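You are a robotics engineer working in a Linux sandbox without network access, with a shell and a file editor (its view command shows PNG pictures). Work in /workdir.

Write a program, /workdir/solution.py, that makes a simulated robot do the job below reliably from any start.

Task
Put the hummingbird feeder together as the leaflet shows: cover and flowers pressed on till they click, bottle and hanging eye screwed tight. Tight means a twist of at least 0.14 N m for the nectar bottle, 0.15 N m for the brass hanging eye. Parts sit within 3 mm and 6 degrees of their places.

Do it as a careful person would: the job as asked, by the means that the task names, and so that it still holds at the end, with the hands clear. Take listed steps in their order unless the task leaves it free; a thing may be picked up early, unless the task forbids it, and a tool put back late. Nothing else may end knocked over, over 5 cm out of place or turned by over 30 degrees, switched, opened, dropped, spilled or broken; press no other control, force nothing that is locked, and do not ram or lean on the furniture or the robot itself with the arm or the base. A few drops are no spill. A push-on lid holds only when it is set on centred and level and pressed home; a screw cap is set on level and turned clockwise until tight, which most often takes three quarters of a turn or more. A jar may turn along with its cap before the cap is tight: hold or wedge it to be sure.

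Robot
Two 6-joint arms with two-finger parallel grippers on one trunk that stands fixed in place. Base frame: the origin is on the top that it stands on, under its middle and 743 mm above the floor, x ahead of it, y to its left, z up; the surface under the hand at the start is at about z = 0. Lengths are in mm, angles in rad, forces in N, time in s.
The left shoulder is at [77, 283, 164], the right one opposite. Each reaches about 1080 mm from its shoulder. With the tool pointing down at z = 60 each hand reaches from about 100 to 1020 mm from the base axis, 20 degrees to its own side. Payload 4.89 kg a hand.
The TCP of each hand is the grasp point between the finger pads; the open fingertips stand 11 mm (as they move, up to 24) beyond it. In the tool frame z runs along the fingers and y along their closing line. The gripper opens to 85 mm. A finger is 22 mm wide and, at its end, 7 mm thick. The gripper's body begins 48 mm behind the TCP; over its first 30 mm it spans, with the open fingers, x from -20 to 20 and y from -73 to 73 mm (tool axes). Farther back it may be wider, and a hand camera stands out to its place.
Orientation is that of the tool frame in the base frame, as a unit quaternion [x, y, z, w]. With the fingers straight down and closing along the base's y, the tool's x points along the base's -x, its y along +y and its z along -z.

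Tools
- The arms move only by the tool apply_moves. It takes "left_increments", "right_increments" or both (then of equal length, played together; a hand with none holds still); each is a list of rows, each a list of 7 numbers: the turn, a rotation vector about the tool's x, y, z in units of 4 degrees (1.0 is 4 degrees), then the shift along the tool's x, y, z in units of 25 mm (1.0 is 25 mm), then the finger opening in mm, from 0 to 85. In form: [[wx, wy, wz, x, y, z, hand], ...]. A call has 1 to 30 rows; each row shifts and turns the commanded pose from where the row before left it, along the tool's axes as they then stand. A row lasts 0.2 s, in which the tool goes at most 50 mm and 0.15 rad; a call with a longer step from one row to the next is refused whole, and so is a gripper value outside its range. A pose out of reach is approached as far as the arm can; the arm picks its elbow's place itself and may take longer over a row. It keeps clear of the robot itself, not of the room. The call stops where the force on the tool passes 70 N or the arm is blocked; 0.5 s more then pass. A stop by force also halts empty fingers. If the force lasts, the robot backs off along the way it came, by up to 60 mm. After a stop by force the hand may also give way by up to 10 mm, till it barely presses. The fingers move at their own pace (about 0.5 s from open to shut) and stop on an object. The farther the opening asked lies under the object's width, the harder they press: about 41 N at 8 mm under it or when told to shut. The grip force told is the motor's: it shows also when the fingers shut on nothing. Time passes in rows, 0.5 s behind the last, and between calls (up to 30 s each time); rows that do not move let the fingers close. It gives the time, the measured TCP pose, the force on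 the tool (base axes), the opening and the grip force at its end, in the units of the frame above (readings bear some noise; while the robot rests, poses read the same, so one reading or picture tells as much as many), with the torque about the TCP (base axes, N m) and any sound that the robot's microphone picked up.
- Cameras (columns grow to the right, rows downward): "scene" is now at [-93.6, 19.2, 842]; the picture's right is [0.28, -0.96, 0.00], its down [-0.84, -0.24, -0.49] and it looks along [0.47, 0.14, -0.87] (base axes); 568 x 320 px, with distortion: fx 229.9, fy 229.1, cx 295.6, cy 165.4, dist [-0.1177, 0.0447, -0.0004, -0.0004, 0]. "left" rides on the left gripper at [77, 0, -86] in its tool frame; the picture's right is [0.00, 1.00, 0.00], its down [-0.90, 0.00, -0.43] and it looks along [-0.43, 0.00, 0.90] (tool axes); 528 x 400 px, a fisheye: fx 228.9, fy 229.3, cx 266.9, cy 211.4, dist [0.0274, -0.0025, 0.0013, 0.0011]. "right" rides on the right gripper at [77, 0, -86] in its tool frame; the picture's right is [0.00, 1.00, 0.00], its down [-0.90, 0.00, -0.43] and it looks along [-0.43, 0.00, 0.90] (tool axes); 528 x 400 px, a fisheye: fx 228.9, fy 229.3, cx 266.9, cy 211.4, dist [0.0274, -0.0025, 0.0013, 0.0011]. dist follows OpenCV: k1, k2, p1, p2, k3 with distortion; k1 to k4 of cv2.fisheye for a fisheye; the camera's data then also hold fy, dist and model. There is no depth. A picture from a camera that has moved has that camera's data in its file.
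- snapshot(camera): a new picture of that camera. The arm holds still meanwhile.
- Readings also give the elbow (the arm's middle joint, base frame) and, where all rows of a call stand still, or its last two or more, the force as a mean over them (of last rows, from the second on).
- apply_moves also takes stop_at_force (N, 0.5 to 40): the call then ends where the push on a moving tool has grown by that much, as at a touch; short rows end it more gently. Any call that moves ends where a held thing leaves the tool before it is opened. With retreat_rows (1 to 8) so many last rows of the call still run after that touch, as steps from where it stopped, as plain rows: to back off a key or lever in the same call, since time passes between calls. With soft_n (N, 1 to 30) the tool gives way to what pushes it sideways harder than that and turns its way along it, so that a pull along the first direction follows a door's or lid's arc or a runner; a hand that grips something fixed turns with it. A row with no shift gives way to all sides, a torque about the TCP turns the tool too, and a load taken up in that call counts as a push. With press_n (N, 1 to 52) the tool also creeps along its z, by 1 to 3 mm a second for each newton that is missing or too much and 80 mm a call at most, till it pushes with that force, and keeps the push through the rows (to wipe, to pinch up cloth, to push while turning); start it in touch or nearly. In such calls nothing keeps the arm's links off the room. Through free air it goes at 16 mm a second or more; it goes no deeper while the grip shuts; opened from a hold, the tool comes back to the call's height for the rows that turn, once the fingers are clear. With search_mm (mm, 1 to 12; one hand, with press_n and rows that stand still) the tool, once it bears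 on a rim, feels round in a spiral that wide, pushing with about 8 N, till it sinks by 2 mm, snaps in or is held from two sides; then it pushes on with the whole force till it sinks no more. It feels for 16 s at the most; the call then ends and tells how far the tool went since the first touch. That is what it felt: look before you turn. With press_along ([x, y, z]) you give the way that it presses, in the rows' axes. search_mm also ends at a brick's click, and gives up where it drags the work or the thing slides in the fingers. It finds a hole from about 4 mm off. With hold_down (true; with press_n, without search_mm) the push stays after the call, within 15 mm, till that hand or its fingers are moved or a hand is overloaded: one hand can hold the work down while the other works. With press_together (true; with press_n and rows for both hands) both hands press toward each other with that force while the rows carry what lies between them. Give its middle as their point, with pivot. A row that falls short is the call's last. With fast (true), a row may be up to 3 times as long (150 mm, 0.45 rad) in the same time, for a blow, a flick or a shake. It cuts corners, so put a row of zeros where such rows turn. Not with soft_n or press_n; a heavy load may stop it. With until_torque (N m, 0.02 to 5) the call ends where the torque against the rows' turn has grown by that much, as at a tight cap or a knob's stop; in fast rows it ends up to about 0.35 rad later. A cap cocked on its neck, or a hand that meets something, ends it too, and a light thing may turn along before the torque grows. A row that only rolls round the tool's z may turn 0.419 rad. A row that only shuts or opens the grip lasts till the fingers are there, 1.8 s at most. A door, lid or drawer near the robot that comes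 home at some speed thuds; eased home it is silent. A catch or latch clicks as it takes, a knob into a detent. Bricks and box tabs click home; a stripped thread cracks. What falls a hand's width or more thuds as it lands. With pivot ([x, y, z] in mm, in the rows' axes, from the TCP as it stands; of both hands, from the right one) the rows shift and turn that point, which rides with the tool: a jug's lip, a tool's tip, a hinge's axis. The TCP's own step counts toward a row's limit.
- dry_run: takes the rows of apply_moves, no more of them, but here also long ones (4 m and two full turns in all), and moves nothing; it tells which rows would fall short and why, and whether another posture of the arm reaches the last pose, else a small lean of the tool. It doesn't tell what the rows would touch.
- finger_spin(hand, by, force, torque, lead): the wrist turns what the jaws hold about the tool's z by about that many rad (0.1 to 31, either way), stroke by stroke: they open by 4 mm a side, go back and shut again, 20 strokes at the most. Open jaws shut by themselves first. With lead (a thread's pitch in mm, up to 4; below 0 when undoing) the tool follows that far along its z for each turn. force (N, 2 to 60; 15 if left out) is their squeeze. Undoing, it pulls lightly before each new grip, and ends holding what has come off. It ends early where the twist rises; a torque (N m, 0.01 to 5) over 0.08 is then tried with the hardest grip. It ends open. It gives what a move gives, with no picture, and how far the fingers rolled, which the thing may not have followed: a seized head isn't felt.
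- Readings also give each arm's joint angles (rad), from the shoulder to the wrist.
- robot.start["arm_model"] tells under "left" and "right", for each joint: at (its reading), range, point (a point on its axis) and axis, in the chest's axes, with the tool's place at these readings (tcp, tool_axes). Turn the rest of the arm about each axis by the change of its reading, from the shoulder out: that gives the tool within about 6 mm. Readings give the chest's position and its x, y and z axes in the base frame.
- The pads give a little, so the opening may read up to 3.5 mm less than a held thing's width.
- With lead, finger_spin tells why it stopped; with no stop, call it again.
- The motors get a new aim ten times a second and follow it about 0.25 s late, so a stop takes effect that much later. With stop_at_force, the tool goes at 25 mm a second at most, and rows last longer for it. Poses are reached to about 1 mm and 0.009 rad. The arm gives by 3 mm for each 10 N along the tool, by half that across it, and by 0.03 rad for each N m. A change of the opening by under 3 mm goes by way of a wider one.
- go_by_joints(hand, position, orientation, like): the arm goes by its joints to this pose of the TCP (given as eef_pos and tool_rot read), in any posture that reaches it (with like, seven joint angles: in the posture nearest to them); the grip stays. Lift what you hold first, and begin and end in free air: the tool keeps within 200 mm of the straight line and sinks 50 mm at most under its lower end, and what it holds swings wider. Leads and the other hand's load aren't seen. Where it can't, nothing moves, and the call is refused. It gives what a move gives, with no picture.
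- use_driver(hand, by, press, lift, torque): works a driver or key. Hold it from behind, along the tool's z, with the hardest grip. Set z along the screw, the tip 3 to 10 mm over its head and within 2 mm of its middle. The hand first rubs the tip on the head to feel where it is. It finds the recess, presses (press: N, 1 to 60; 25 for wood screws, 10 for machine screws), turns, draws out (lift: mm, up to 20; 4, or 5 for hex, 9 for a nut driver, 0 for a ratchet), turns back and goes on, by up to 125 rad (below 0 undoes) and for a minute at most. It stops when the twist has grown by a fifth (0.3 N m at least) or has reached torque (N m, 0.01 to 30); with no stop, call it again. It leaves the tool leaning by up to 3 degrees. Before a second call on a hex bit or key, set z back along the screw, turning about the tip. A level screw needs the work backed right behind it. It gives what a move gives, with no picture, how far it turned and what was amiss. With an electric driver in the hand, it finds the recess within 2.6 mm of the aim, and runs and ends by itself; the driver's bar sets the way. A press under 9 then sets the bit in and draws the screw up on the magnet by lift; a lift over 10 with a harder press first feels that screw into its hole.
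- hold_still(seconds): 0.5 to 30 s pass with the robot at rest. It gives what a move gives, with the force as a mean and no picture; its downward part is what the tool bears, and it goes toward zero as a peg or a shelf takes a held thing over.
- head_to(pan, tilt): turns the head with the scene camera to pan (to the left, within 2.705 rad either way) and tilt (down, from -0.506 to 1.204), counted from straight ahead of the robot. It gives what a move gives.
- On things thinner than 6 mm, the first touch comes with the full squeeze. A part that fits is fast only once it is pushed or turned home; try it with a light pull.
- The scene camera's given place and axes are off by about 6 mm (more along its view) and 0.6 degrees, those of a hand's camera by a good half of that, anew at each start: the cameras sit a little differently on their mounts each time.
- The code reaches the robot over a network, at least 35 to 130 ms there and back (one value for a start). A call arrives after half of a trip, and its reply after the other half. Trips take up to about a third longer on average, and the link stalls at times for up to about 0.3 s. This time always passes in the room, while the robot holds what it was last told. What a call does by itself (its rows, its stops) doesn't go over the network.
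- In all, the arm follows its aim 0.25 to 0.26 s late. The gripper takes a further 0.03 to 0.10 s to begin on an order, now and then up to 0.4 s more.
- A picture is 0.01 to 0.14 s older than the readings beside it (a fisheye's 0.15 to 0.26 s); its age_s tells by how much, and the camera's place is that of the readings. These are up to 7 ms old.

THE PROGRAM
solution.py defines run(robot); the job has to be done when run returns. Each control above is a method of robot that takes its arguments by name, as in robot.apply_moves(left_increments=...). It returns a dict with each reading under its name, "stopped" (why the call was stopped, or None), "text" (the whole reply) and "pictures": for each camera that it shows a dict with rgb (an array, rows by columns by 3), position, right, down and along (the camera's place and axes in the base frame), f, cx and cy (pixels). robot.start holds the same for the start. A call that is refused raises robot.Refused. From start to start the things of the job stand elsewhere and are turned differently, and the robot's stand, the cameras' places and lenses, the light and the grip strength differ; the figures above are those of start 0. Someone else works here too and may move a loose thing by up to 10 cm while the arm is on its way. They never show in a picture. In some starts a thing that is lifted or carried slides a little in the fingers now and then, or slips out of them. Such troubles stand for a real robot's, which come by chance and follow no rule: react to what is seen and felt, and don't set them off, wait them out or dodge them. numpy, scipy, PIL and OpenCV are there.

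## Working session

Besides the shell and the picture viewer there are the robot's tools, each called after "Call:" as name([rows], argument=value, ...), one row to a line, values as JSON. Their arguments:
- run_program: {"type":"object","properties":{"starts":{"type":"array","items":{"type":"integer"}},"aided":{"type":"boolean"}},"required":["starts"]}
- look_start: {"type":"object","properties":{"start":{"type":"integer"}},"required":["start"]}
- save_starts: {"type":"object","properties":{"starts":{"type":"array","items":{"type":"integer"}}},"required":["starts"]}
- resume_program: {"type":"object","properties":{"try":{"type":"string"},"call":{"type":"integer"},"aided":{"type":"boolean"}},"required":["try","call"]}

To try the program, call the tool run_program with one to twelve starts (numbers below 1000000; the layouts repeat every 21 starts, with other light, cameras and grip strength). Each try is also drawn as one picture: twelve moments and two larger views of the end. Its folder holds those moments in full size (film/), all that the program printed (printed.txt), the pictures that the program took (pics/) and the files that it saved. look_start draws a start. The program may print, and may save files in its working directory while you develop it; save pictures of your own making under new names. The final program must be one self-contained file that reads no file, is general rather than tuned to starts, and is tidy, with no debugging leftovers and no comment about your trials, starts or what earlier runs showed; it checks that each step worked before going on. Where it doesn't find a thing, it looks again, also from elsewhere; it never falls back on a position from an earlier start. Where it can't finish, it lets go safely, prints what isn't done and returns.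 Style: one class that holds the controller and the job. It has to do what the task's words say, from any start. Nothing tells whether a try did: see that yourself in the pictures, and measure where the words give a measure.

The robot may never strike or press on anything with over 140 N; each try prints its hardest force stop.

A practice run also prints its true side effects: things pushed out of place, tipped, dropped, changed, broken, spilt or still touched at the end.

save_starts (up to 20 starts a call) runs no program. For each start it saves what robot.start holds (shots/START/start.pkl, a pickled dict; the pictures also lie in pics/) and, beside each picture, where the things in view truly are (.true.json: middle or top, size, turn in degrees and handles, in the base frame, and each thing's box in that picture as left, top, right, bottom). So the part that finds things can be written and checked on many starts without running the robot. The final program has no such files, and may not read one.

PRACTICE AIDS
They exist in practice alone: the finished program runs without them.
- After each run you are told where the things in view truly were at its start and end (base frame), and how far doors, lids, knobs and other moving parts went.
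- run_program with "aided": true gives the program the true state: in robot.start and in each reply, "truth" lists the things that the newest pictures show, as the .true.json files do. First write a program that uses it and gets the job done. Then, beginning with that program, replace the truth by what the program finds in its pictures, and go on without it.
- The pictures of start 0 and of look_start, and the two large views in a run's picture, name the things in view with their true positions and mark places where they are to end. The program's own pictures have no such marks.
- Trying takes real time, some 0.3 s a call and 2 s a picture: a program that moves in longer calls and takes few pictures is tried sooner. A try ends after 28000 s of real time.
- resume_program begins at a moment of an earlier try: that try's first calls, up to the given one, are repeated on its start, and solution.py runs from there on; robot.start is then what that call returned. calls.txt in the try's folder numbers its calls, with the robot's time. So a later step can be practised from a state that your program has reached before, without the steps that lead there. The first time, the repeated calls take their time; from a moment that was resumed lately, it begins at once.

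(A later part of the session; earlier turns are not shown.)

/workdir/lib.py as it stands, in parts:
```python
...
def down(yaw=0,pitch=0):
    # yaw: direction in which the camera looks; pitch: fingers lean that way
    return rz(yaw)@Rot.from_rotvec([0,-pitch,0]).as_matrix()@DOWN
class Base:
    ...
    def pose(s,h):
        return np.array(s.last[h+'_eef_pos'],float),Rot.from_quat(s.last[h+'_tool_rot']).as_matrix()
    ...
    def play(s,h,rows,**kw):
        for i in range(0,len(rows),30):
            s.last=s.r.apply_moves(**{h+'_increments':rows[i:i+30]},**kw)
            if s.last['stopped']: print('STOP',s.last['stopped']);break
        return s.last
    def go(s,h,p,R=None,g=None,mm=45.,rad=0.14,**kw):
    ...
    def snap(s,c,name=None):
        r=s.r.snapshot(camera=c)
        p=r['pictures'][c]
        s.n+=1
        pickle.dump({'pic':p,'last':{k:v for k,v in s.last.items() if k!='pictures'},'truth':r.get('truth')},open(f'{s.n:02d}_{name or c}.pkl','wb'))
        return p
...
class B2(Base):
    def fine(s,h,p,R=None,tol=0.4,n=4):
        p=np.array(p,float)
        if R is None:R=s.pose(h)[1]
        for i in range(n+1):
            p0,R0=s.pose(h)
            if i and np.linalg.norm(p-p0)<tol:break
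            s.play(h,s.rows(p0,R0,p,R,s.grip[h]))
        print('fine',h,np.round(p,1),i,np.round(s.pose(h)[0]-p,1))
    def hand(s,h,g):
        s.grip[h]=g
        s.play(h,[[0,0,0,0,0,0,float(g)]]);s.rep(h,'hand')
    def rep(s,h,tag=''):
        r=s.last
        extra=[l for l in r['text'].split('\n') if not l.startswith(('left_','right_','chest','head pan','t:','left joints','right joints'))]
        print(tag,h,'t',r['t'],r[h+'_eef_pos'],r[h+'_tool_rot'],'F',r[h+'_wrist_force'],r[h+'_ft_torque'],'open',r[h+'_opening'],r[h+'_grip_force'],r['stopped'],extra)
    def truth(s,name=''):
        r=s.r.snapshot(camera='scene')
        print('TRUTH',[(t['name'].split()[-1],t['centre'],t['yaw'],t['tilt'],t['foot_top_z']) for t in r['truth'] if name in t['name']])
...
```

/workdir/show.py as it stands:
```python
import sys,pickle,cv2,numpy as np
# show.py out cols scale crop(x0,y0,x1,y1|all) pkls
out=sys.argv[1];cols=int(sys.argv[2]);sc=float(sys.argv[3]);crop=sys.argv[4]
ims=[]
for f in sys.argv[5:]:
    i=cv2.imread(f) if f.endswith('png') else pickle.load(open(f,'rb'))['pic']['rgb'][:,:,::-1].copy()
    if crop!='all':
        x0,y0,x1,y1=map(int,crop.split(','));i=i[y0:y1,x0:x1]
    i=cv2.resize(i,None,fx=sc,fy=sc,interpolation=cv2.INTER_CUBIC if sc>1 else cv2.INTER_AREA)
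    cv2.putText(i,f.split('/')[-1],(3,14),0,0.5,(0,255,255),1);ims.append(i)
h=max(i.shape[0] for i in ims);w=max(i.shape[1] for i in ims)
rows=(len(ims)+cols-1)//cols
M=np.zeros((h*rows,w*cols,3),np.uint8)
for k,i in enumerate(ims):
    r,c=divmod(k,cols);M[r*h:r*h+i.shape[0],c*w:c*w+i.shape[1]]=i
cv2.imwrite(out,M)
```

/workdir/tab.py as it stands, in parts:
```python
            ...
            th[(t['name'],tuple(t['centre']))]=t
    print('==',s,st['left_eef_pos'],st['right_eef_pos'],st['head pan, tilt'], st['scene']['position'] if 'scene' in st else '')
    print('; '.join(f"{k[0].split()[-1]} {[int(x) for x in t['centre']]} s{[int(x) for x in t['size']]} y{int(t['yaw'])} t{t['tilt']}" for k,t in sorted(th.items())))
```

View /workdir/v/a.png

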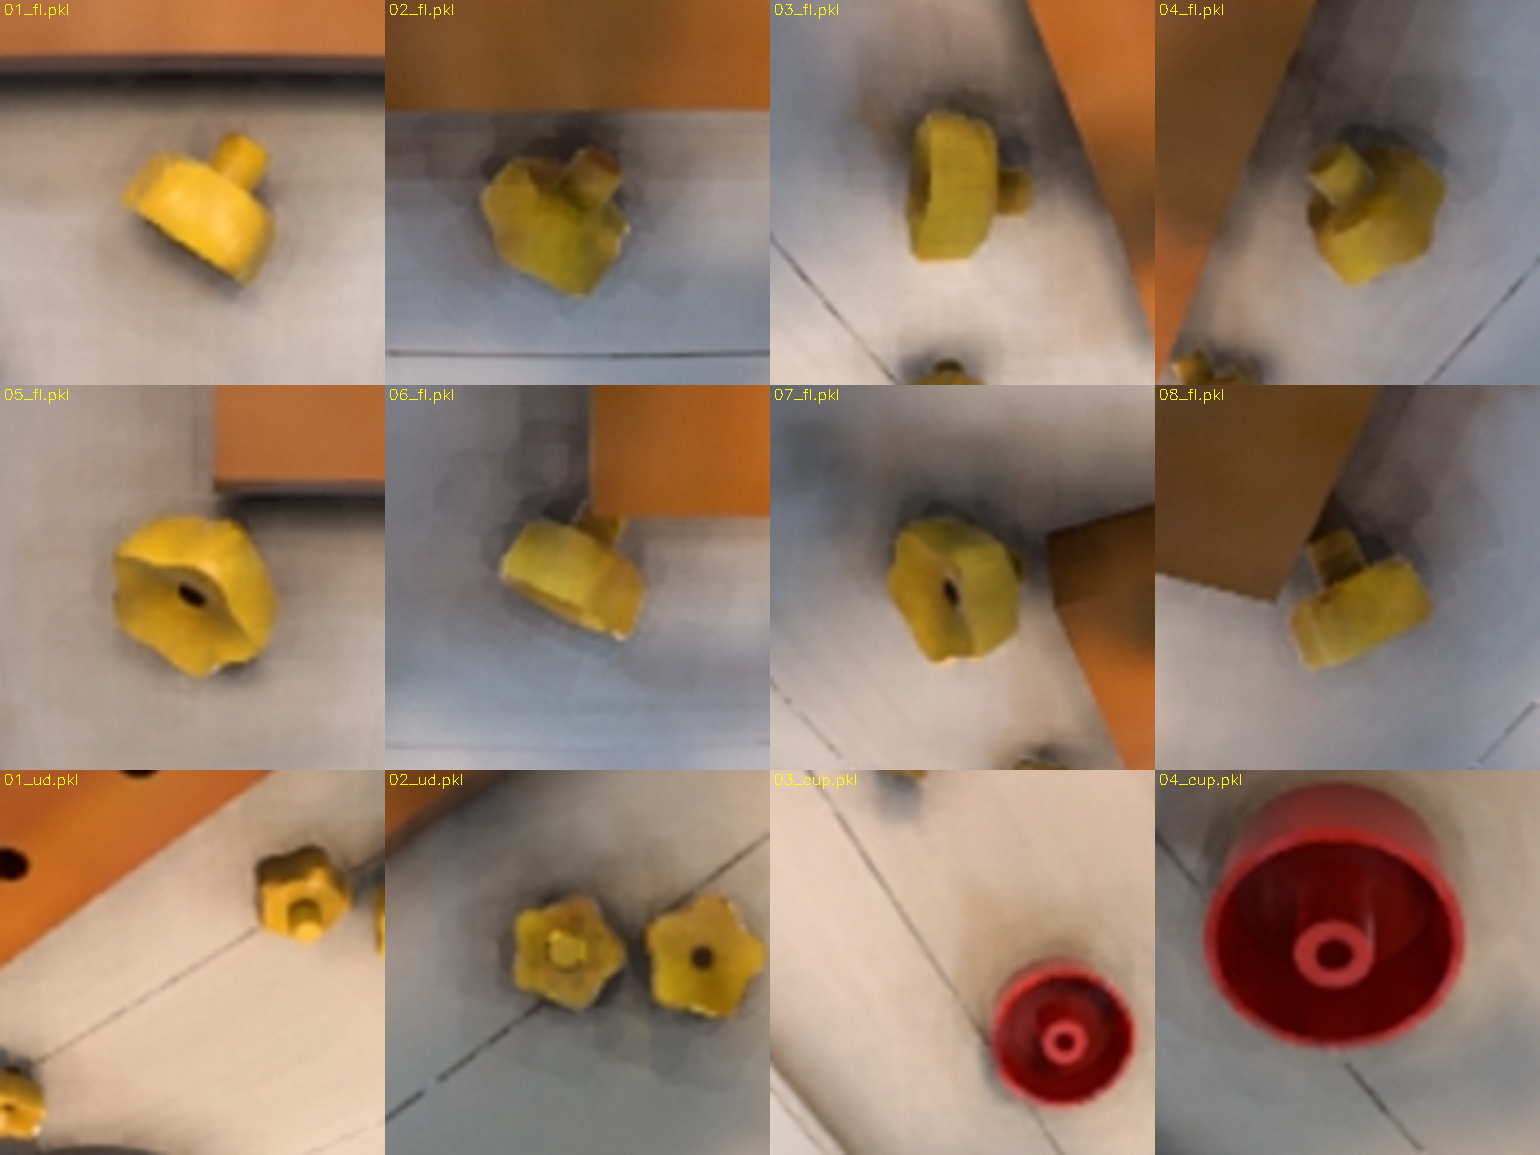

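View /workdir/v/b.png

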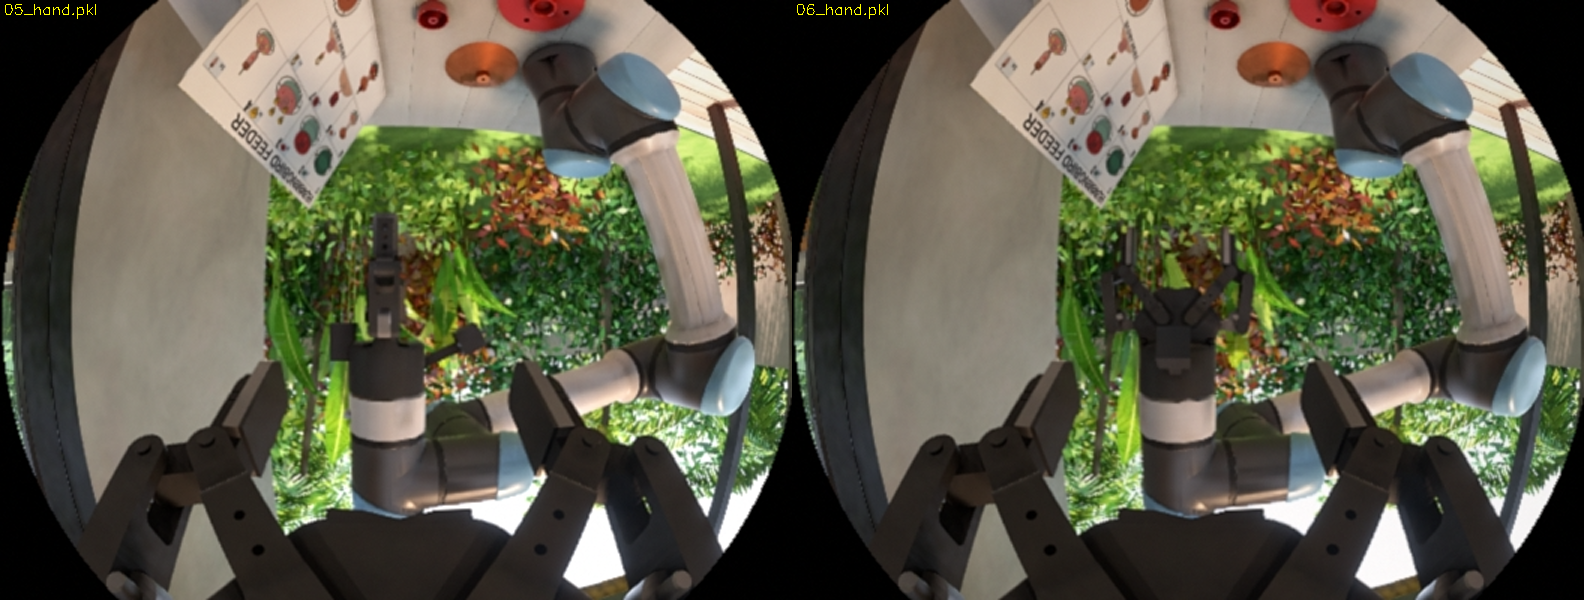

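```bash
cd /workdir
cat > meas.py <<'E'
import pickle,numpy as np,cv2,glob
from scipy.spatial.transform import Rotation as Rot
from scipy.optimize import least_squares
def cam_of(p,corr=np.zeros(6)):
    R=np.array([p['right'],p['down'],p['along']],float).T
    R=Rot.from_matrix(R).as_matrix()
    return dict(p,C=np.array(p['position'])+R@corr[:3],R=R@Rot.from_rotvec(corr[3:]).as_matrix())
def project(c,P):
    q=(np.asarray(P,float)-c['C'])@c['R']
    r=np.hypot(q[...,0],q[...,1])+1e-9;th=np.arctan2(r,q[...,2]);k=c['dist'];t2=th*th
    d=th*(1+t2*(k[0]+t2*(k[1]+t2*(k[2]+t2*k[3]))))/r
    return np.stack([c['f']*d*q[...,0]+c['cx'],c['fy']*d*q[...,1]+c['cy']],-1)
def circle(c,r,n=72):
    a=np.arange(n)*2*np.pi/n
    return np.array(c)+r*np.stack([np.cos(a),np.sin(a),0*a],1),np.stack([-np.sin(a),np.cos(a),0*a],1)
def samp(im,uv):
    return cv2.remap(im,uv[...,0].astype(np.float32),uv[...,1].astype(np.float32),cv2.INTER_CUBIC)
def edges(c,P,T,L):
    uv=project(c,P);t=project(c,P+0.1*T)-uv;t/=np.linalg.norm(t,axis=1)[:,None];n=t[:,::-1]*[1,-1]
    s=np.arange(-L-1,L+1.01,0.25)
    im=c['rgb'].astype(np.float32)
    pr=sum(samp(im,uv[:,None]+s[None,:,None]*n[:,None]+k*t[:,None]) for k in(-.7,0,.7))/3
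    g=np.linalg.norm(pr[:,8:]-pr[:,:-8],axis=2)
    i=g.argmax(1);ok=(i>0)&(i<g.shape[1]-1);i=np.clip(i,1,g.shape[1]-2);k=np.arange(len(i))
    off=s[4:-4][i]+0.25*0.5*(g[k,i-1]-g[k,i+1])/(g[k,i-1]-2*g[k,i]+g[k,i+1]-1e-9)
    dark=np.minimum(pr[k,i].max(1),pr[k,i+8].max(1))
    return uv+off[:,None]*n,n,ok&(g[k,i]>25),dark
if __name__=='__main__':
    # cover on the table, left camera, start 0
    files=sorted(glob.glob('runs/005_start0/0[1-3]*.pkl'))+['runs/007_start0/02_cover_open.pkl','runs/005_start0/05_eye.pkl','runs/005_start0/08_cup.pkl','runs/005_start0/10_dish.pkl']
    pics=[pickle.load(open(f,'rb'))['pic'] for f in files]
    x=np.array([0,0,0,0,0,0,296,287,np.radians(-81),65.5,9,19.5,27,14.5,46,4.6,10.])
    def model(x):
        c=np.array([x[6],x[7],0]);out=[circle(c+[0,0,x[10]],x[9],120),circle(c+[0,0,x[12]],x[11],40),circle(c+[0,0,x[12]],x[13],40)]
        for k in range(4):
            a=x[8]+k*np.pi/2;out.append(circle(c+[x[14]*np.cos(a),x[14]*np.sin(a),x[16]],x[15],16))
        return np.vstack([o[0] for o in out]),np.vstack([o[1] for o in out])
    for L in [9,7,5,3,2,2,1.5]:
        P,T=model(x);obs=[edges(cam_of(p,x[:6]),P,T,L) for p in pics]
        def res(y,split=False):
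            P,_=model(y)
            o=[(((project(cam_of(p,y[:6]),P)-u)*n).sum(1))[ok] for p,(u,n,ok,d) in zip(pics,obs)]
            if split:return o
            return np.concatenate(o+[(y[9:10]-65.5)*30,(y[12:13]-27)*30,(y[9:]-x[9:])*(10 if L>4 else .1),y[:3]/3,y[3:6]/.006])
        x=least_squares(res,x,loss='cauchy',f_scale=max(.3,L/6),x_scale='jac').x
        print(L,np.round(x[:3],2),np.round(np.degrees(x[3:6]),2),np.round(x[6:],2),[round(float(np.median(abs(o))),2) for o in res(x,True) if len(o)])
    out=[]
    for p in pics[:6]:
        im=cv2.resize(p['rgb'][:,:,::-1],None,fx=2,fy=2,interpolation=cv2.INTER_CUBIC)
        for u in project(cam_of(p,x[:6]),model(x)[0]):cv2.circle(im,tuple(np.round((u+.5)*2-.5).astype(int)),1,(0,255,0),-1)
        out.append(im[150:650,250:800])
    cv2.imwrite('v/a.png',np.vstack([np.hstack(out[:3]),np.hstack(out[3:])]))
E
python3 meas.py
```

```text
9 [0.47 0.71 0.49] [0.15 0.15 0.32] [295.23 287.58  -1.41  66.97  10.56  15.64  26.98  15.63  46.07   4.7
  10.76] [0.47, 0.34, 0.17, 0.33, 0.26, 0.45, 0.44]
7 [0.41 0.65 0.47] [0.13 0.17 0.33] [295.23 287.57  -1.41  66.98  10.57  15.65  26.98  15.65  46.07   4.85
  10.77] [0.45, 0.32, 0.15, 0.3, 0.19, 0.36, 0.24]
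5 [0.36 0.66 0.48] [0.13 0.18 0.33] [295.22 287.56  -1.41  66.97  10.57  15.65  26.97  15.65  46.06   4.86
  10.77] [0.41, 0.3, 0.15, 0.27, 0.19, 0.29, 0.2]
3 [0.33 0.57 0.86] [0.14 0.17 0.33] [295.16 287.55  -1.41  66.88  10.3   15.61  26.51  15.61  46.     4.86
  10.51] [0.4, 0.23, 0.18, 0.19, 0.14, 0.22, 0.2]
2 [0.34 0.62 0.84] [0.16 0.17 0.33] [295.14 287.56  -1.41  66.86  10.33  15.6   26.57  15.6   45.99   4.85
  10.54] [0.44, 0.22, 0.18, 0.18, 0.13, 0.18, 0.19]
2 [0.34 0.62 0.85] [0.16 0.17 0.33] [295.14 287.56  -1.41  66.86  10.33  15.6   26.56  15.6   45.99   4.86
  10.53] [0.41, 0.22, 0.18, 0.18, 0.14, 0.19, 0.19]
1.5 [0.34 0.65 0.84] [0.17 0.17 0.33] [295.15 287.56  -1.41  66.86  10.34  15.6   26.59  15.6   45.99   4.85
  10.55] [0.44, 0.22, 0.18, 0.18, 0.13, 0.19, 0.18]
```

```bash
cd /workdir; sed -n 26,34p runs/008_start0/calls.txt; sed -i "s/if s.last\['stopped'\]: print('STOP',s.last\['stopped'\]);break/if s.last['stopped']: break/; s/r\[h+'_grip_force'\],r\['stopped'\],extra)/r[h+'_grip_force'],[e[:150] for e in extra])/" lib.py
cat > e7.py <<'E'
def run(robot):
    b=B2(robot);h='right'
    b.go('left',[380,450,300],down(0))
    C=np.array([299.5,102.]);yaw=np.radians(-80)
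    fl=[((172,0),2,(0,0)),((166,84),171,(1.5,0)),((211,-217),135,(0,3)),((379,-200),-152,(3,3))]
    b.go(h,[380,-105,252])
    for k,(p,fy,off) in enumerate(fl):
        a=yaw+[2,1,3,0][k]*np.pi/2
        hole=C+46*np.array([np.cos(a),np.sin(a)])+off
        ya=(a+np.pi/2-0.6)%np.pi-np.pi/2+0.6
        gy=[0.6,1.2,0.6,-0.9][k]
        b.go(h,[*p,120],down(gy),g=45); b.fine(h,[*p,55],down(gy),n=1); b.fine(h,[*p,36],n=2); b.snap(h,'open'); b.hand(h,18)
        b.go(h,[*p,120]); b.go(h,[*hole,120],down(ya)); b.fine(h,[*hole,75],down(ya),n=3); b.snap(h,'held')
        b.play(h,[[0,0,0,0,0,0.2,18]]*4,stop_at_force=3); b.rep(h,'touch');b.truth('flower')
        if 'heard' not in b.last['text']:
            b.play(h,[[0,0,0,0,0,0,18]]*5,press_n=20,search_mm=5); b.rep(h,'search');b.truth()
        b.play(h,[[0,0,0,0,0,0,18]]*3); b.rep(h,'still')
        b.hand(h,38); b.go(h,b.pose(h)[0]+[0,0,60]);b.snap(h,'after')
    b.truth()
E
cat lib.py e7.py > solution.py
```

```text
26 27.9 s apply_moves
27 28.0 s snapshot
28 30.7 s apply_moves
29 30.8 s snapshot
30 32.7 s apply_moves
31 34.1 s apply_moves
32 34.2 s snapshot
33 35.7 s apply_moves
34 36.8 s hold_still
```

Call:
resume_program(try="008_start0", call=31, aided=true)

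```text
start 0: the program ran to its end; ended at 172 s after 93 calls; force stops 0; side effects: none; picture: runs/010_start0/film.png
truly, at the start (base frame, mm): nectar dish middle [300.0, 100.0, 15.0], turned -178.0 degrees; copper rain roof middle [276.0, 480.0, 18.0], turned -10.0 degrees; ant moat cup middle [151.0, 200.0, 14.0], turned -59.0 degrees; feeder cover middle [296.0, 287.0, 14.0], turned -81.0 degrees; feeding flower middle [166.0, 84.0, 10.0], turned 171.0 degrees; feeding flower middle [379.0, -200.0, 10.0], turned -152.0 degrees; feeding flower middle [211.0, -217.0, 10.0], turned 135.0 degrees; feeding flower middle [172.0, 0.0, 10.0], turned 2.0 degrees; nectar bottle middle [524.0, -2.0, 96.0], turned 149.0 degrees; brass hanging eye middle [452.0, 306.0, 23.0], turned 78.0 degrees; leaflet middle [613.0, 370.0, 133.0], turned -98.0 degrees; drying block middle [305.0, -115.0, 10.0], turned -90.0 degrees
truly, at the end (base frame, mm): nectar dish middle [303.0, 103.0, 15.0], turned -180.0 degrees; copper rain roof middle [276.0, 480.0, 18.0], turned -10.0 degrees; ant moat cup middle [151.0, 200.0, 14.0], turned -59.0 degrees; feeder cover middle [303.0, 103.0, 37.0], turned -69.0 degrees; feeding flower middle [346.0, 112.0, 45.0], turned 116.0 degrees; feeding flower middle [306.0, 61.0, 45.0], turned -8.0 degrees; feeding flower middle [249.0, 102.0, 45.0], turned 112.0 degrees; feeding flower middle [287.0, 146.0, 36.0], turned 67.0 degrees; nectar bottle middle [524.0, -2.0, 96.0], turned 149.0 degrees; brass hanging eye middle [452.0, 306.0, 23.0], turned 78.0 degrees; drying block middle [303.0, -112.0, 10.0], turned -89.0 degrees; leaflet middle [613.0, 370.0, 133.0], turned -98.0 degrees
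[310.5  59.7  75. ] 3 [-0.4 -0.1  0.1]
touch right t 150.4 [310.5, 59.5, 67.0] [0.766, -0.643, 0.002, 0.002] F [-0.4, 0.1, 2.5] [0.01, 0.0, 0.01] open 26.5 35.8 ["stopped in row 3 (right hand): the force on the tool changed by as much as was asked; the commanded pose now lies on the row's line, as far along as t"]
TRUTH [('flower', [346.0, 111.0, 45.0], 116.0, 0, [34.0, 55.0]), ('flower', [311.0, 59.0, 44.0], -8.0, 2, [33.0, 56.0]), ('flower', [249.0, 101.0, 45.0], 112.0, 0, [34.0, 55.0]), ('flower', [287.0, 145.0, 36.0], 67.0, 0, [25.0, 46.0])]
search right t 167.6 [305.6, 61.0, 66.4] [0.766, -0.643, 0.002, 0.003] F [-1.0, -2.7, 9.2] [-0.05, 0.06, 0.0] open 26.5 35.6 ['the right tool went since the first touch: [-5.1, 1.6, -0.1]']
TRUTH [('dish', [303.0, 103.0, 15.0], -180.0, 0, [0.0, 30.0]), ('roof', [276.0, 480.0, 18.0], -10.0, 0, [0.0, 35.0]), ('cup', [151.0, 200.0, 14.0], -59.0, 0, [0.0, 28.0]), ('cover', [303.0, 103.0, 37.0], -69.0, 0, [23.0, 50.0]), ('flower', [346.0, 112.0, 45.0], 116.0, 0, [34.0, 55.0]), ('flower', [306.0, 61.0, 44.0], -8.0, 2, [33.0, 55.0]), ('flower', [249.0, 102.0, 45.0], 112.0, 0, [34.0, 55.0]), ('flower', [287.0, 146.0, 36.0], 67.0, 0, [25.0, 46.0]), ('bottle', [524.0, -2.0, 96.0], 149.0, 0, [0.0, 192.0]), ('eye', [452.0, 306.0, 23.0], 78.0, 0, [0.0, 45.0]), ('block', [303.0, -112.0, 10.0], -89.0, 0, [0.0, 20.0]), ('leaflet', [613.0, 370.0, 133.0], -98.0, 0, [0.0, 265.0])]
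still right t 168.9 [305.7, 61.7, 66.4] [0.766, -0.643, 0.001, 0.001] F [-0.8, -0.6, 8.1] [0.0, 0.02, 0.01] open 26.5 35.3 []
hand right t 170.3 [305.5, 61.8, 66.6] [0.766, -0.643, 0.001, 0.002] F [0.0, 0.1, 0.3] [-0.02, 0.01, -0.01] open 37.9 0.0 []
go right [305.5  61.8 126.6] err [ 0.5 -1.1 -3.8] [ 0.0015 -0.0013  0.    ] F [-0.9, -0.9, 0.4] [-0.03, 0.01, 0.0] open 37.9 0.1 t 171.3
TRUTH [('dish', [303.0, 103.0, 15.0], -180.0, 0, [0.0, 30.0]), ('roof', [276.0, 480.0, 18.0], -10.0, 0, [0.0, 35.0]), ('cup', [151.0, 200.0, 14.0], -59.0, 0, [0.0, 28.0]), ('cover', [303.0, 103.0, 37.0], -69.0, 0, [23.0, 50.0]), ('flower', [346.0, 112.0, 45.0], 116.0, 0, [34.0, 55.0]), ('flower', [306.0, 61.0, 45.0], -8.0, 0, [34.0, 55.0]), ('flower', [249.0, 102.0, 45.0], 112.0, 0, [34.0, 55.0]), ('flower', [287.0, 146.0, 36.0], 67.0, 0, [25.0, 46.0]), ('bottle', [524.0, -2.0, 96.0], 149.0, 0, [0.0, 192.0]), ('eye', [452.0, 306.0, 23.0], 78.0, 0, [0.0, 45.0]), ('block', [303.0, -112.0, 10.0], -89.0, 0, [0.0, 20.0]), ('leaflet', [613.0, 370.0, 133.0], -98.0, 0, [0.0, 265.0])]
```

```bash
cd /workdir; d=$(ls -d runs/*_start* | tail -1); cat $d/printed.txt | cut -c1-620 | grep -v "^fine" ; tail -3 $d/calls.txt; python3 show.py v/a.png 6 1.6 184,130,344,330 $(ls $d/*.pkl | grep -v none)
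```

```text
go left [380. 450. 300.] err [ 0.  -1.2 -3.3] [-0.002  0.002 -0.004] F [0.4, -0.4, 0.1] [0.0, -0.02, 0.02] open 70.5 0.0 t 36.6
go right [ 380. -105.  252.] err [ 3.2  1.1 -0.8] [ 0.002 -0.004  0.   ] F [0.2, 0.8, 0.5] [-0.03, 0.0, 0.01] open 85.2 0.0 t 38.2
go right [172.   0. 120.] err [-3.2 -2.2  0.3] [-0.0019 -0.0006 -0.0014] F [-1.0, 0.5, 0.0] [0.02, 0.04, 0.02] open 45.6 0.1 t 40.0
hand right t 45.9 [172.3, 0.5, 36.9] [-0.294, 0.956, 0.0, 0.002] F [0.4, 0.9, 0.6] [-0.01, 0.03, 0.0] open 26.8 39.9 []
go right [172.   0. 120.] err [0.  0.3 1.7] [0. 0. 0.] F [0.6, 0.4, 0.7] [0.02, 0.04, -0.07] open 26.8 39.7 t 47.0
go right [291.5 147.3 120. ] err [ 0.6 -1.  -1.4] [-0.0044  0.001   0.004 ] F [0.9, -0.2, -0.4] [0.0, -0.01, -0.02] open 26.8 39.7 t 49.4
touch right t 54.0 [291.3, 147.5, 69.6] [0.767, -0.642, 0.001, 0.001] F [0.2, -0.4, 0.1] [-0.02, -0.01, -0.02] open 26.8 39.9 ["stopped in row 3 (right hand): the force on the tool changed by as much as was asked; the commanded pose now lies on the row's line, as far along as t"]
TRUTH [('flower', [166.0, 84.0, 10.0], 171.0, 0, [0.0, 21.0]), ('flower', [379.0, -200.0, 10.0], -152.0, 0, [0.0, 21.0]), ('flower', [211.0, -217.0, 10.0], 135.0, 0, [0.0, 21.0]), ('flower', [291.0, 147.0, 43.0], 67.0, 0, [33.0, 54.0])]
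search right t 71.5 [285.8, 146.1, 61.9] [0.767, -0.642, 0.0, -0.001] F [2.2, -3.5, 7.8] [-0.02, -0.03, 0.03] open 26.8 39.4 ['the right tool went since the first touch: [-5.8, -0.9, -0.9]', 'heard: snap, pop']
TRUTH [('dish', [303.0, 102.0, 15.0], -180.0, 0, [0.0, 30.0]), ('roof', [276.0, 480.0, 18.0], -10.0, 0, [0.0, 35.0]), ('cup', [151.0, 200.0, 14.0], -59.0, 0, [0.0, 28.0]), ('cover', [302.0, 103.0, 37.0], -70.0, 0, [23.0, 50.0]), ('flower', [166.0, 84.0, 10.0], 171.0, 0, [0.0, 21.0]), ('flower', [379.0, -200.0, 10.0], -152.0, 0, [0.0, 21.0]), ('flower', [211.0, -217.0, 10.0], 135.0, 0, [0.0, 21.0]), ('flower', [286.0, 146.0, 36.0], 67.0, 0, [25.0, 46.0]), ('bottle', [524.0, -2.0, 96.0], 149.0, 0, [0.0, 192.0]), ('eye', [452.0, 306.0, 23.0], 78.0, 0, [0.0, 45.0]), ('block', [305.0, -115.0, 10.0], -90.0, 0, [0.0, 20
still right t 72.9 [285.7, 146.2, 61.9] [0.767, -0.642, 0.0, -0.001] F [1.7, -3.8, 8.5] [-0.05, -0.03, 0.05] open 26.8 39.5 []
hand right t 74.3 [285.8, 146.1, 61.8] [0.767, -0.642, -0.001, -0.001] F [-0.1, 0.5, -0.6] [0.04, 0.04, 0.0] open 37.8 0.0 []
go right [285.8 146.1 121.8] err [ 0.   0.7 -1.9] [0. 0. 0.] F [-1.0, 0.7, 1.1] [-0.01, 0.0, -0.01] open 37.8 0.0 t 75.3
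go right [166.  84. 120.] err [-0.3 -0.8 -3. ] [ 0.0017 -0.0061 -0.0062] F [-1.5, 0.0, -0.4] [0.01, -0.02, -0.01] open 45.2 0.0 t 76.8
hand right t 82.8 [165.0, 84.6, 36.5] [-0.564, 0.826, -0.001, 0.0] F [-0.6, 0.0, -0.8] [-0.02, 0.0, 0.0] open 26.6 40.3 []
go right [166.  84. 120.] err [0.1 0.9 1.1] [0. 0. 0.] F [0.4, 0.5, 0.6] [-0.02, 0.02, 0.02] open 26.4 38.5 t 83.8
go right [346.3 110.  120. ] err [-0.6 -0.4  0. ] [0.0058 0.0025 0.0017] F [-0.5, 0.7, 0.5] [-0.03, -0.01, -0.01] open 26.4 38.8 t 86.0
touch right t 90.9 [346.8, 110.3, 67.1] [-0.085, 0.996, 0.003, 0.0] F [-0.7, -0.6, 1.2] [0.01, -0.01, -0.02] open 26.4 38.9 ['heard: snap', "stopped in row 3 (right hand): the force on the tool changed by as much as was asked; the commanded pose now lies on the row's line, as far along as t"]
TRUTH [('flower', [346.0, 110.0, 44.0], 116.0, 1, [34.0, 55.0]), ('flower', [379.0, -200.0, 10.0], -152.0, 0, [0.0, 21.0]), ('flower', [211.0, -217.0, 10.0], 135.0, 0, [0.0, 21.0]), ('flower', [287.0, 145.0, 36.0], 67.0, 0, [25.0, 46.0])]
still right t 92.2 [346.8, 110.3, 67.2] [-0.085, 0.996, 0.002, -0.001] F [-0.2, -0.2, 1.2] [0.04, -0.02, -0.05] open 26.4 39.3 []
hand right t 93.2 [346.8, 110.2, 67.1] [-0.085, 0.996, 0.0, 0.003] F [0.2, -0.9, 0.2] [0.0, -0.01, -0.01] open 38.0 0.0 []
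go right [346.8 110.2 127.1] err [-0.3  2.2 -1.1] [0.002  0.0002 0.    ] F [-1.1, -0.4, 0.3] [-0.01, 0.03, 0.01] open 38.0 0.1 t 94.2
go right [ 211. -217.  120.] err [-3.3 -6.   4.9] [0.0038 0.0012 0.0011] F [-0.6, -0.5, -0.3] [-0.02, 0.01, 0.02] open 44.7 0.0 t 96.6
hand right t 102.7 [211.2, -217.1, 35.5] [-0.292, 0.957, 0.0, 0.003] F [-0.1, -0.1, 0.1] [0.02, -0.01, 0.0] open 27.2 40.0 []
go right [ 211. -217.  120.] err [ 2.4 -0.3  0.2] [0. 0. 0.] F [-0.2, 0.3, 0.3] [-0.04, 0.01, -0.01] open 27.2 39.8 t 103.8
go right [254.2  97.  120. ] err [ 0.8 -2.1 -3.3] [-0.0083  0.0033  0.0017] F [-0.9, -0.6, -0.4] [-0.01, 0.0, 0.04] open 27.2 39.9 t 106.0
touch right t 110.6 [253.5, 97.9, 69.4] [-0.084, 0.996, -0.002, -0.002] F [-0.2, -0.1, 0.9] [0.02, 0.0, 0.01] open 27.2 40.1 ["stopped in row 3 (right hand): the force on the tool changed by as much as was asked; the commanded pose now lies on the row's line, as far along as t"]
TRUTH [('flower', [346.0, 111.0, 45.0], 116.0, 0, [34.0, 55.0]), ('flower', [379.0, -200.0, 10.0], -152.0, 0, [0.0, 21.0]), ('flower', [253.0, 98.0, 44.0], 111.0, 1, [34.0, 55.0]), ('flower', [287.0, 145.0, 36.0], 67.0, 0, [25.0, 46.0])]
search right t 127.9 [248.6, 100.7, 69.0] [-0.084, 0.996, -0.004, -0.004] F [-3.1, -3.9, 9.6] [-0.1, 0.05, -0.01] open 27.2 39.9 ['the right tool went since the first touch: [-4.8, 2.6, 0.0]']
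TRUTH [('dish', [302.0, 102.0, 15.0], -180.0, 0, [0.0, 30.0]), ('roof', [276.0, 480.0, 18.0], -10.0, 0, [0.0, 35.0]), ('cup', [151.0, 200.0, 14.0], -59.0, 0, [0.0, 28.0]), ('cover', [303.0, 102.0, 37.0], -70.0, 0, [23.0, 50.0]), ('flower', [346.0, 111.0, 45.0], 116.0, 0, [34.0, 55.0]), ('flower', [379.0, -200.0, 10.0], -152.0, 0, [0.0, 21.0]), ('flower', [249.0, 101.0, 44.0], 112.0, 1, [33.0, 55.0]), ('flower', [287.0, 145.0, 36.0], 67.0, 0, [25.0, 46.0]), ('bottle', [524.0, -2.0, 96.0], 149.0, 0, [0.0, 192.0]), ('eye', [452.0, 306.0, 23.0], 78.0, 0, [0.0, 45.0]), ('block', [305.0, -115.0, 10.0], -90.0, 0, [0.0, 
still right t 129.3 [249.5, 101.4, 69.3] [-0.084, 0.996, -0.002, -0.002] F [-1.1, -0.7, 7.8] [0.01, 0.05, 0.04] open 27.2 39.5 []
hand right t 130.9 [249.4, 101.4, 69.5] [-0.084, 0.996, -0.003, -0.001] F [0.7, -0.3, 0.3] [0.0, 0.0, -0.02] open 38.3 0.0 []
go right [249.4 101.4 129.5] err [-1.2 -0.9 -3.6] [ 0.0018  0.0022 -0.    ] F [0.6, -0.6, 0.6] [-0.04, -0.02, 0.0] open 38.3 0.1 t 131.9
go right [ 379. -200.  120.] err [ 1.8 -0.6  1.2] [ 0.0072 -0.0035  0.004 ] F [0.4, -0.4, -0.4] [-0.02, -0.02, -0.03] open 45.1 0.0 t 134.4
hand right t 140.0 [379.6, -200.8, 35.7] [0.433, 0.901, 0.001, 0.0] F [0.1, 0.1, 1.0] [0.0, 0.01, 0.01] open 26.5 36.1 []
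go right [ 379. -200.  120.] err [ 0.6  0.8 -1.6] [0. 0. 0.] F [-0.3, 0.3, 0.4] [-0.01, -0.04, 0.0] open 26.5 36.4 t 141.0
go right [310.5  59.7 120. ] err [-1.7 -1.4  1.7] [ 0.0015 -0.0013 -0.0004] F [0.3, -0.2, 0.1] [0.02, 0.04, 0.02] open 26.5 35.3 t 145.5
touch right t 150.4 [310.5, 59.5, 67.0] [0.766, -0.643, 0.002, 0.002] F [-0.4, 0.1, 2.5] [0.01, 0.0, 0.01] open 26.5 35.8 ["stopped in row 3 (right hand): the force on the tool changed by as much as was asked; the commanded pose now lies on the row's line, as far along as t"]
TRUTH [('flower', [346.0, 111.0, 45.0], 116.0, 0, [34.0, 55.0]), ('flower', [311.0, 59.0, 44.0], -8.0, 2, [33.0, 56.0]), ('flower', [249.0, 101.0, 45.0], 112.0, 0, [34.0, 55.0]), ('flower', [287.0, 145.0, 36.0], 67.0, 0, [25.0, 46.0])]
search right t 167.6 [305.6, 61.0, 66.4] [0.766, -0.643, 0.002, 0.003] F [-1.0, -2.7, 9.2] [-0.05, 0.06, 0.0] open 26.5 35.6 ['the right tool went since the first touch: [-5.1, 1.6, -0.1]']
TRUTH [('dish', [303.0, 103.0, 15.0], -180.0, 0, [0.0, 30.0]), ('roof', [276.0, 480.0, 18.0], -10.0, 0, [0.0, 35.0]), ('cup', [151.0, 200.0, 14.0], -59.0, 0, [0.0, 28.0]), ('cover', [303.0, 103.0, 37.0], -69.0, 0, [23.0, 50.0]), ('flower', [346.0, 112.0, 45.0], 116.0, 0, [34.0, 55.0]), ('flower', [306.0, 61.0, 44.0], -8.0, 2, [33.0, 55.0]), ('flower', [249.0, 102.0, 45.0], 112.0, 0, [34.0, 55.0]), ('flower', [287.0, 146.0, 36.0], 67.0, 0, [25.0, 46.0]), ('bottle', [524.0, -2.0, 96.0], 149.0, 0, [0.0, 192.0]), ('eye', [452.0, 306.0, 23.0], 78.0, 0, [0.0, 45.0]), ('block', [303.0, -112.0, 10.0], -89.0, 0, [0.0, 20.
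still right t 168.9 [305.7, 61.7, 66.4] [0.766, -0.643, 0.001, 0.001] F [-0.8, -0.6, 8.1] [0.0, 0.02, 0.01] open 26.5 35.3 []
hand right t 170.3 [305.5, 61.8, 66.6] [0.766, -0.643, 0.001, 0.002] F [0.0, 0.1, 0.3] [-0.02, 0.01, -0.01] open 37.9 0.0 []
go right [305.5  61.8 126.6] err [ 0.5 -1.1 -3.8] [ 0.0015 -0.0013  0.    ] F [-0.9, -0.9, 0.4] [-0.03, 0.01, 0.0] open 37.9 0.1 t 171.3
TRUTH [('dish', [303.0, 103.0, 15.0], -180.0, 0, [0.0, 30.0]), ('roof', [276.0, 480.0, 18.0], -10.0, 0, [0.0, 35.0]), ('cup', [151.0, 200.0, 14.0], -59.0, 0, [0.0, 28.0]), ('cover', [303.0, 103.0, 37.0], -69.0, 0, [23.0, 50.0]), ('flower', [346.0, 112.0, 45.0], 116.0, 0, [34.0, 55.0]), ('flower', [306.0, 61.0, 45.0], -8.0, 0, [34.0, 55.0]), ('flower', [249.0, 102.0, 45.0], 112.0, 0, [34.0, 55.0]), ('flower', [287.0, 146.0, 36.0], 67.0, 0, [25.0, 46.0]), ('bottle', [524.0, -2.0, 96.0], 149.0, 0, [0.0, 192.0]), ('eye', [452.0, 306.0, 23.0], 78.0, 0, [0.0, 45.0]), ('block', [303.0, -112.0, 10.0], -89.0, 0, [0.0, 20.
122 171.3 s apply_moves
123 171.4 s snapshot
124 171.6 s snapshot
```

View /workdir/v/a.png

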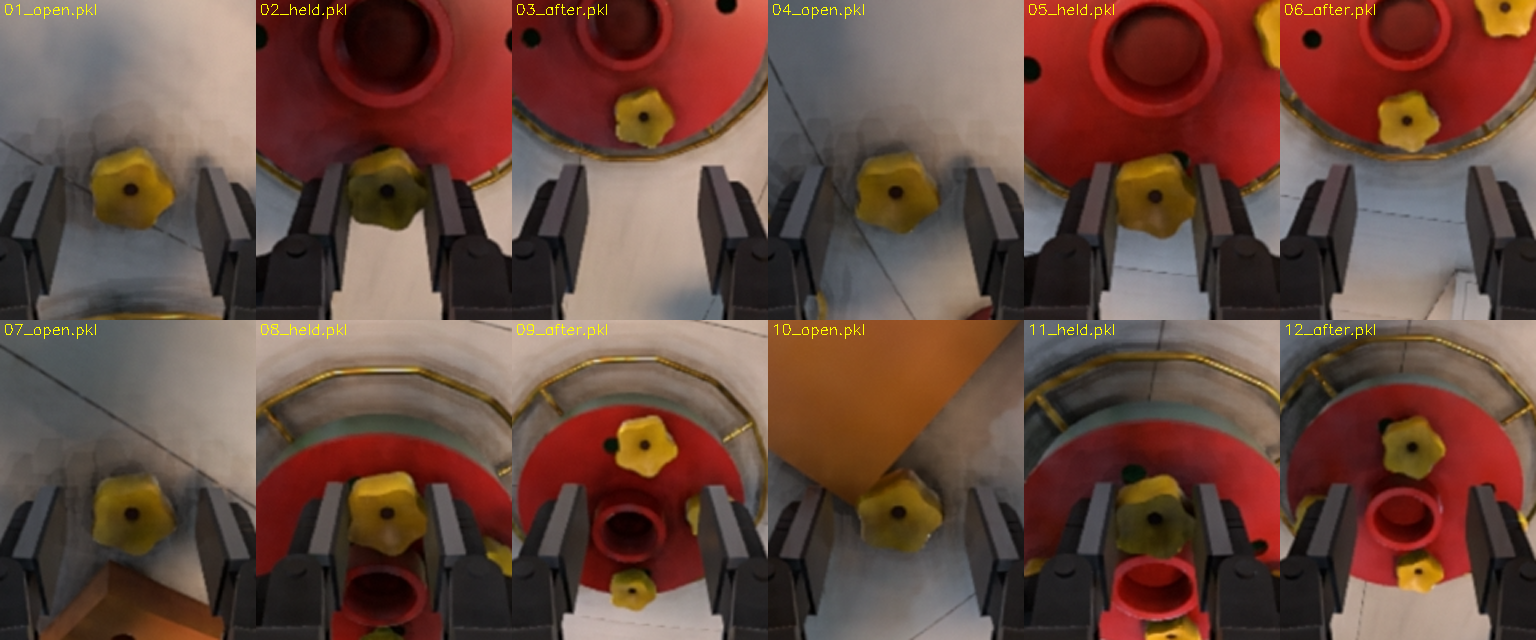

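```bash
cd /workdir
cat > rect.py <<'E'
from meas import *
def rect(f,c,w,z0,z1,s):
    p=cam_of(pickle.load(open(f,'rb'))['pic']);c=np.array([c[0],c[1],0.])
    d=c-p['C'];e=np.array([d[1],-d[0],0]);e/=np.linalg.norm(e)
    X,Z=np.meshgrid(np.arange(-w,w,1/s),np.arange(z1,z0,-1/s))
    im=samp(p['rgb'],project(p,c+X[...,None]*e+Z[...,None]*[0,0,1]))[:,:,::-1].copy()
    ov=im.copy()
    for x in range(-w//10*10,w,10):cv2.line(ov,(int((x+w)*s),0),(int((x+w)*s),im.shape[0]),(255,255,0),1)
    for z in range(z0//10*10,z1,10):cv2.line(ov,(0,int((z1-z)*s)),(im.shape[1],int((z1-z)*s)),(255,255,0),1);cv2.putText(im,str(z),(0,int((z1-z)*s)),0,.4,(255,255,255))
    cv2.putText(im,f'h{p["C"][2]:.0f} d{np.hypot(*d[:2]):.0f}',(30,12),0,.45,(255,255,255))
    return cv2.addWeighted(im,.8,ov,.2,0)
def stack(ims):
    h=max(i.shape[0] for i in ims);return np.hstack([np.pad(i,((0,h-i.shape[0]),(0,4),(0,0))) for i in ims])
if __name__=='__main__':
    a=stack([rect('runs/005_start0/17_bottle.pkl',(524,-1.5),40,-10,200,4),rect('runs/005_start0/18_bottle.pkl',(524,-1.5),40,-10,200,4)])
    b=np.vstack([rect('runs/007_start0/04_cover_side.pkl',(378.3,132.1),80,205,260,5),rect('runs/007_start0/08_roof_side.pkl',(381.3,127.6),80,185,245,5)])
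    c=stack([rect('runs/007_start0/12_eye_side.pkl',(379.6,129),25,205,240,7),rect('runs/004_start0/05_left.pkl',(452,306),25,-10,55,4)])
    b=np.vstack([b,np.pad(c,((0,0),(0,b.shape[1]-c.shape[1]),(0,0)))])
    cv2.imwrite('v/a.png',stack([a,b]))
E
python3 rect.py
```

```text
(no output)
```

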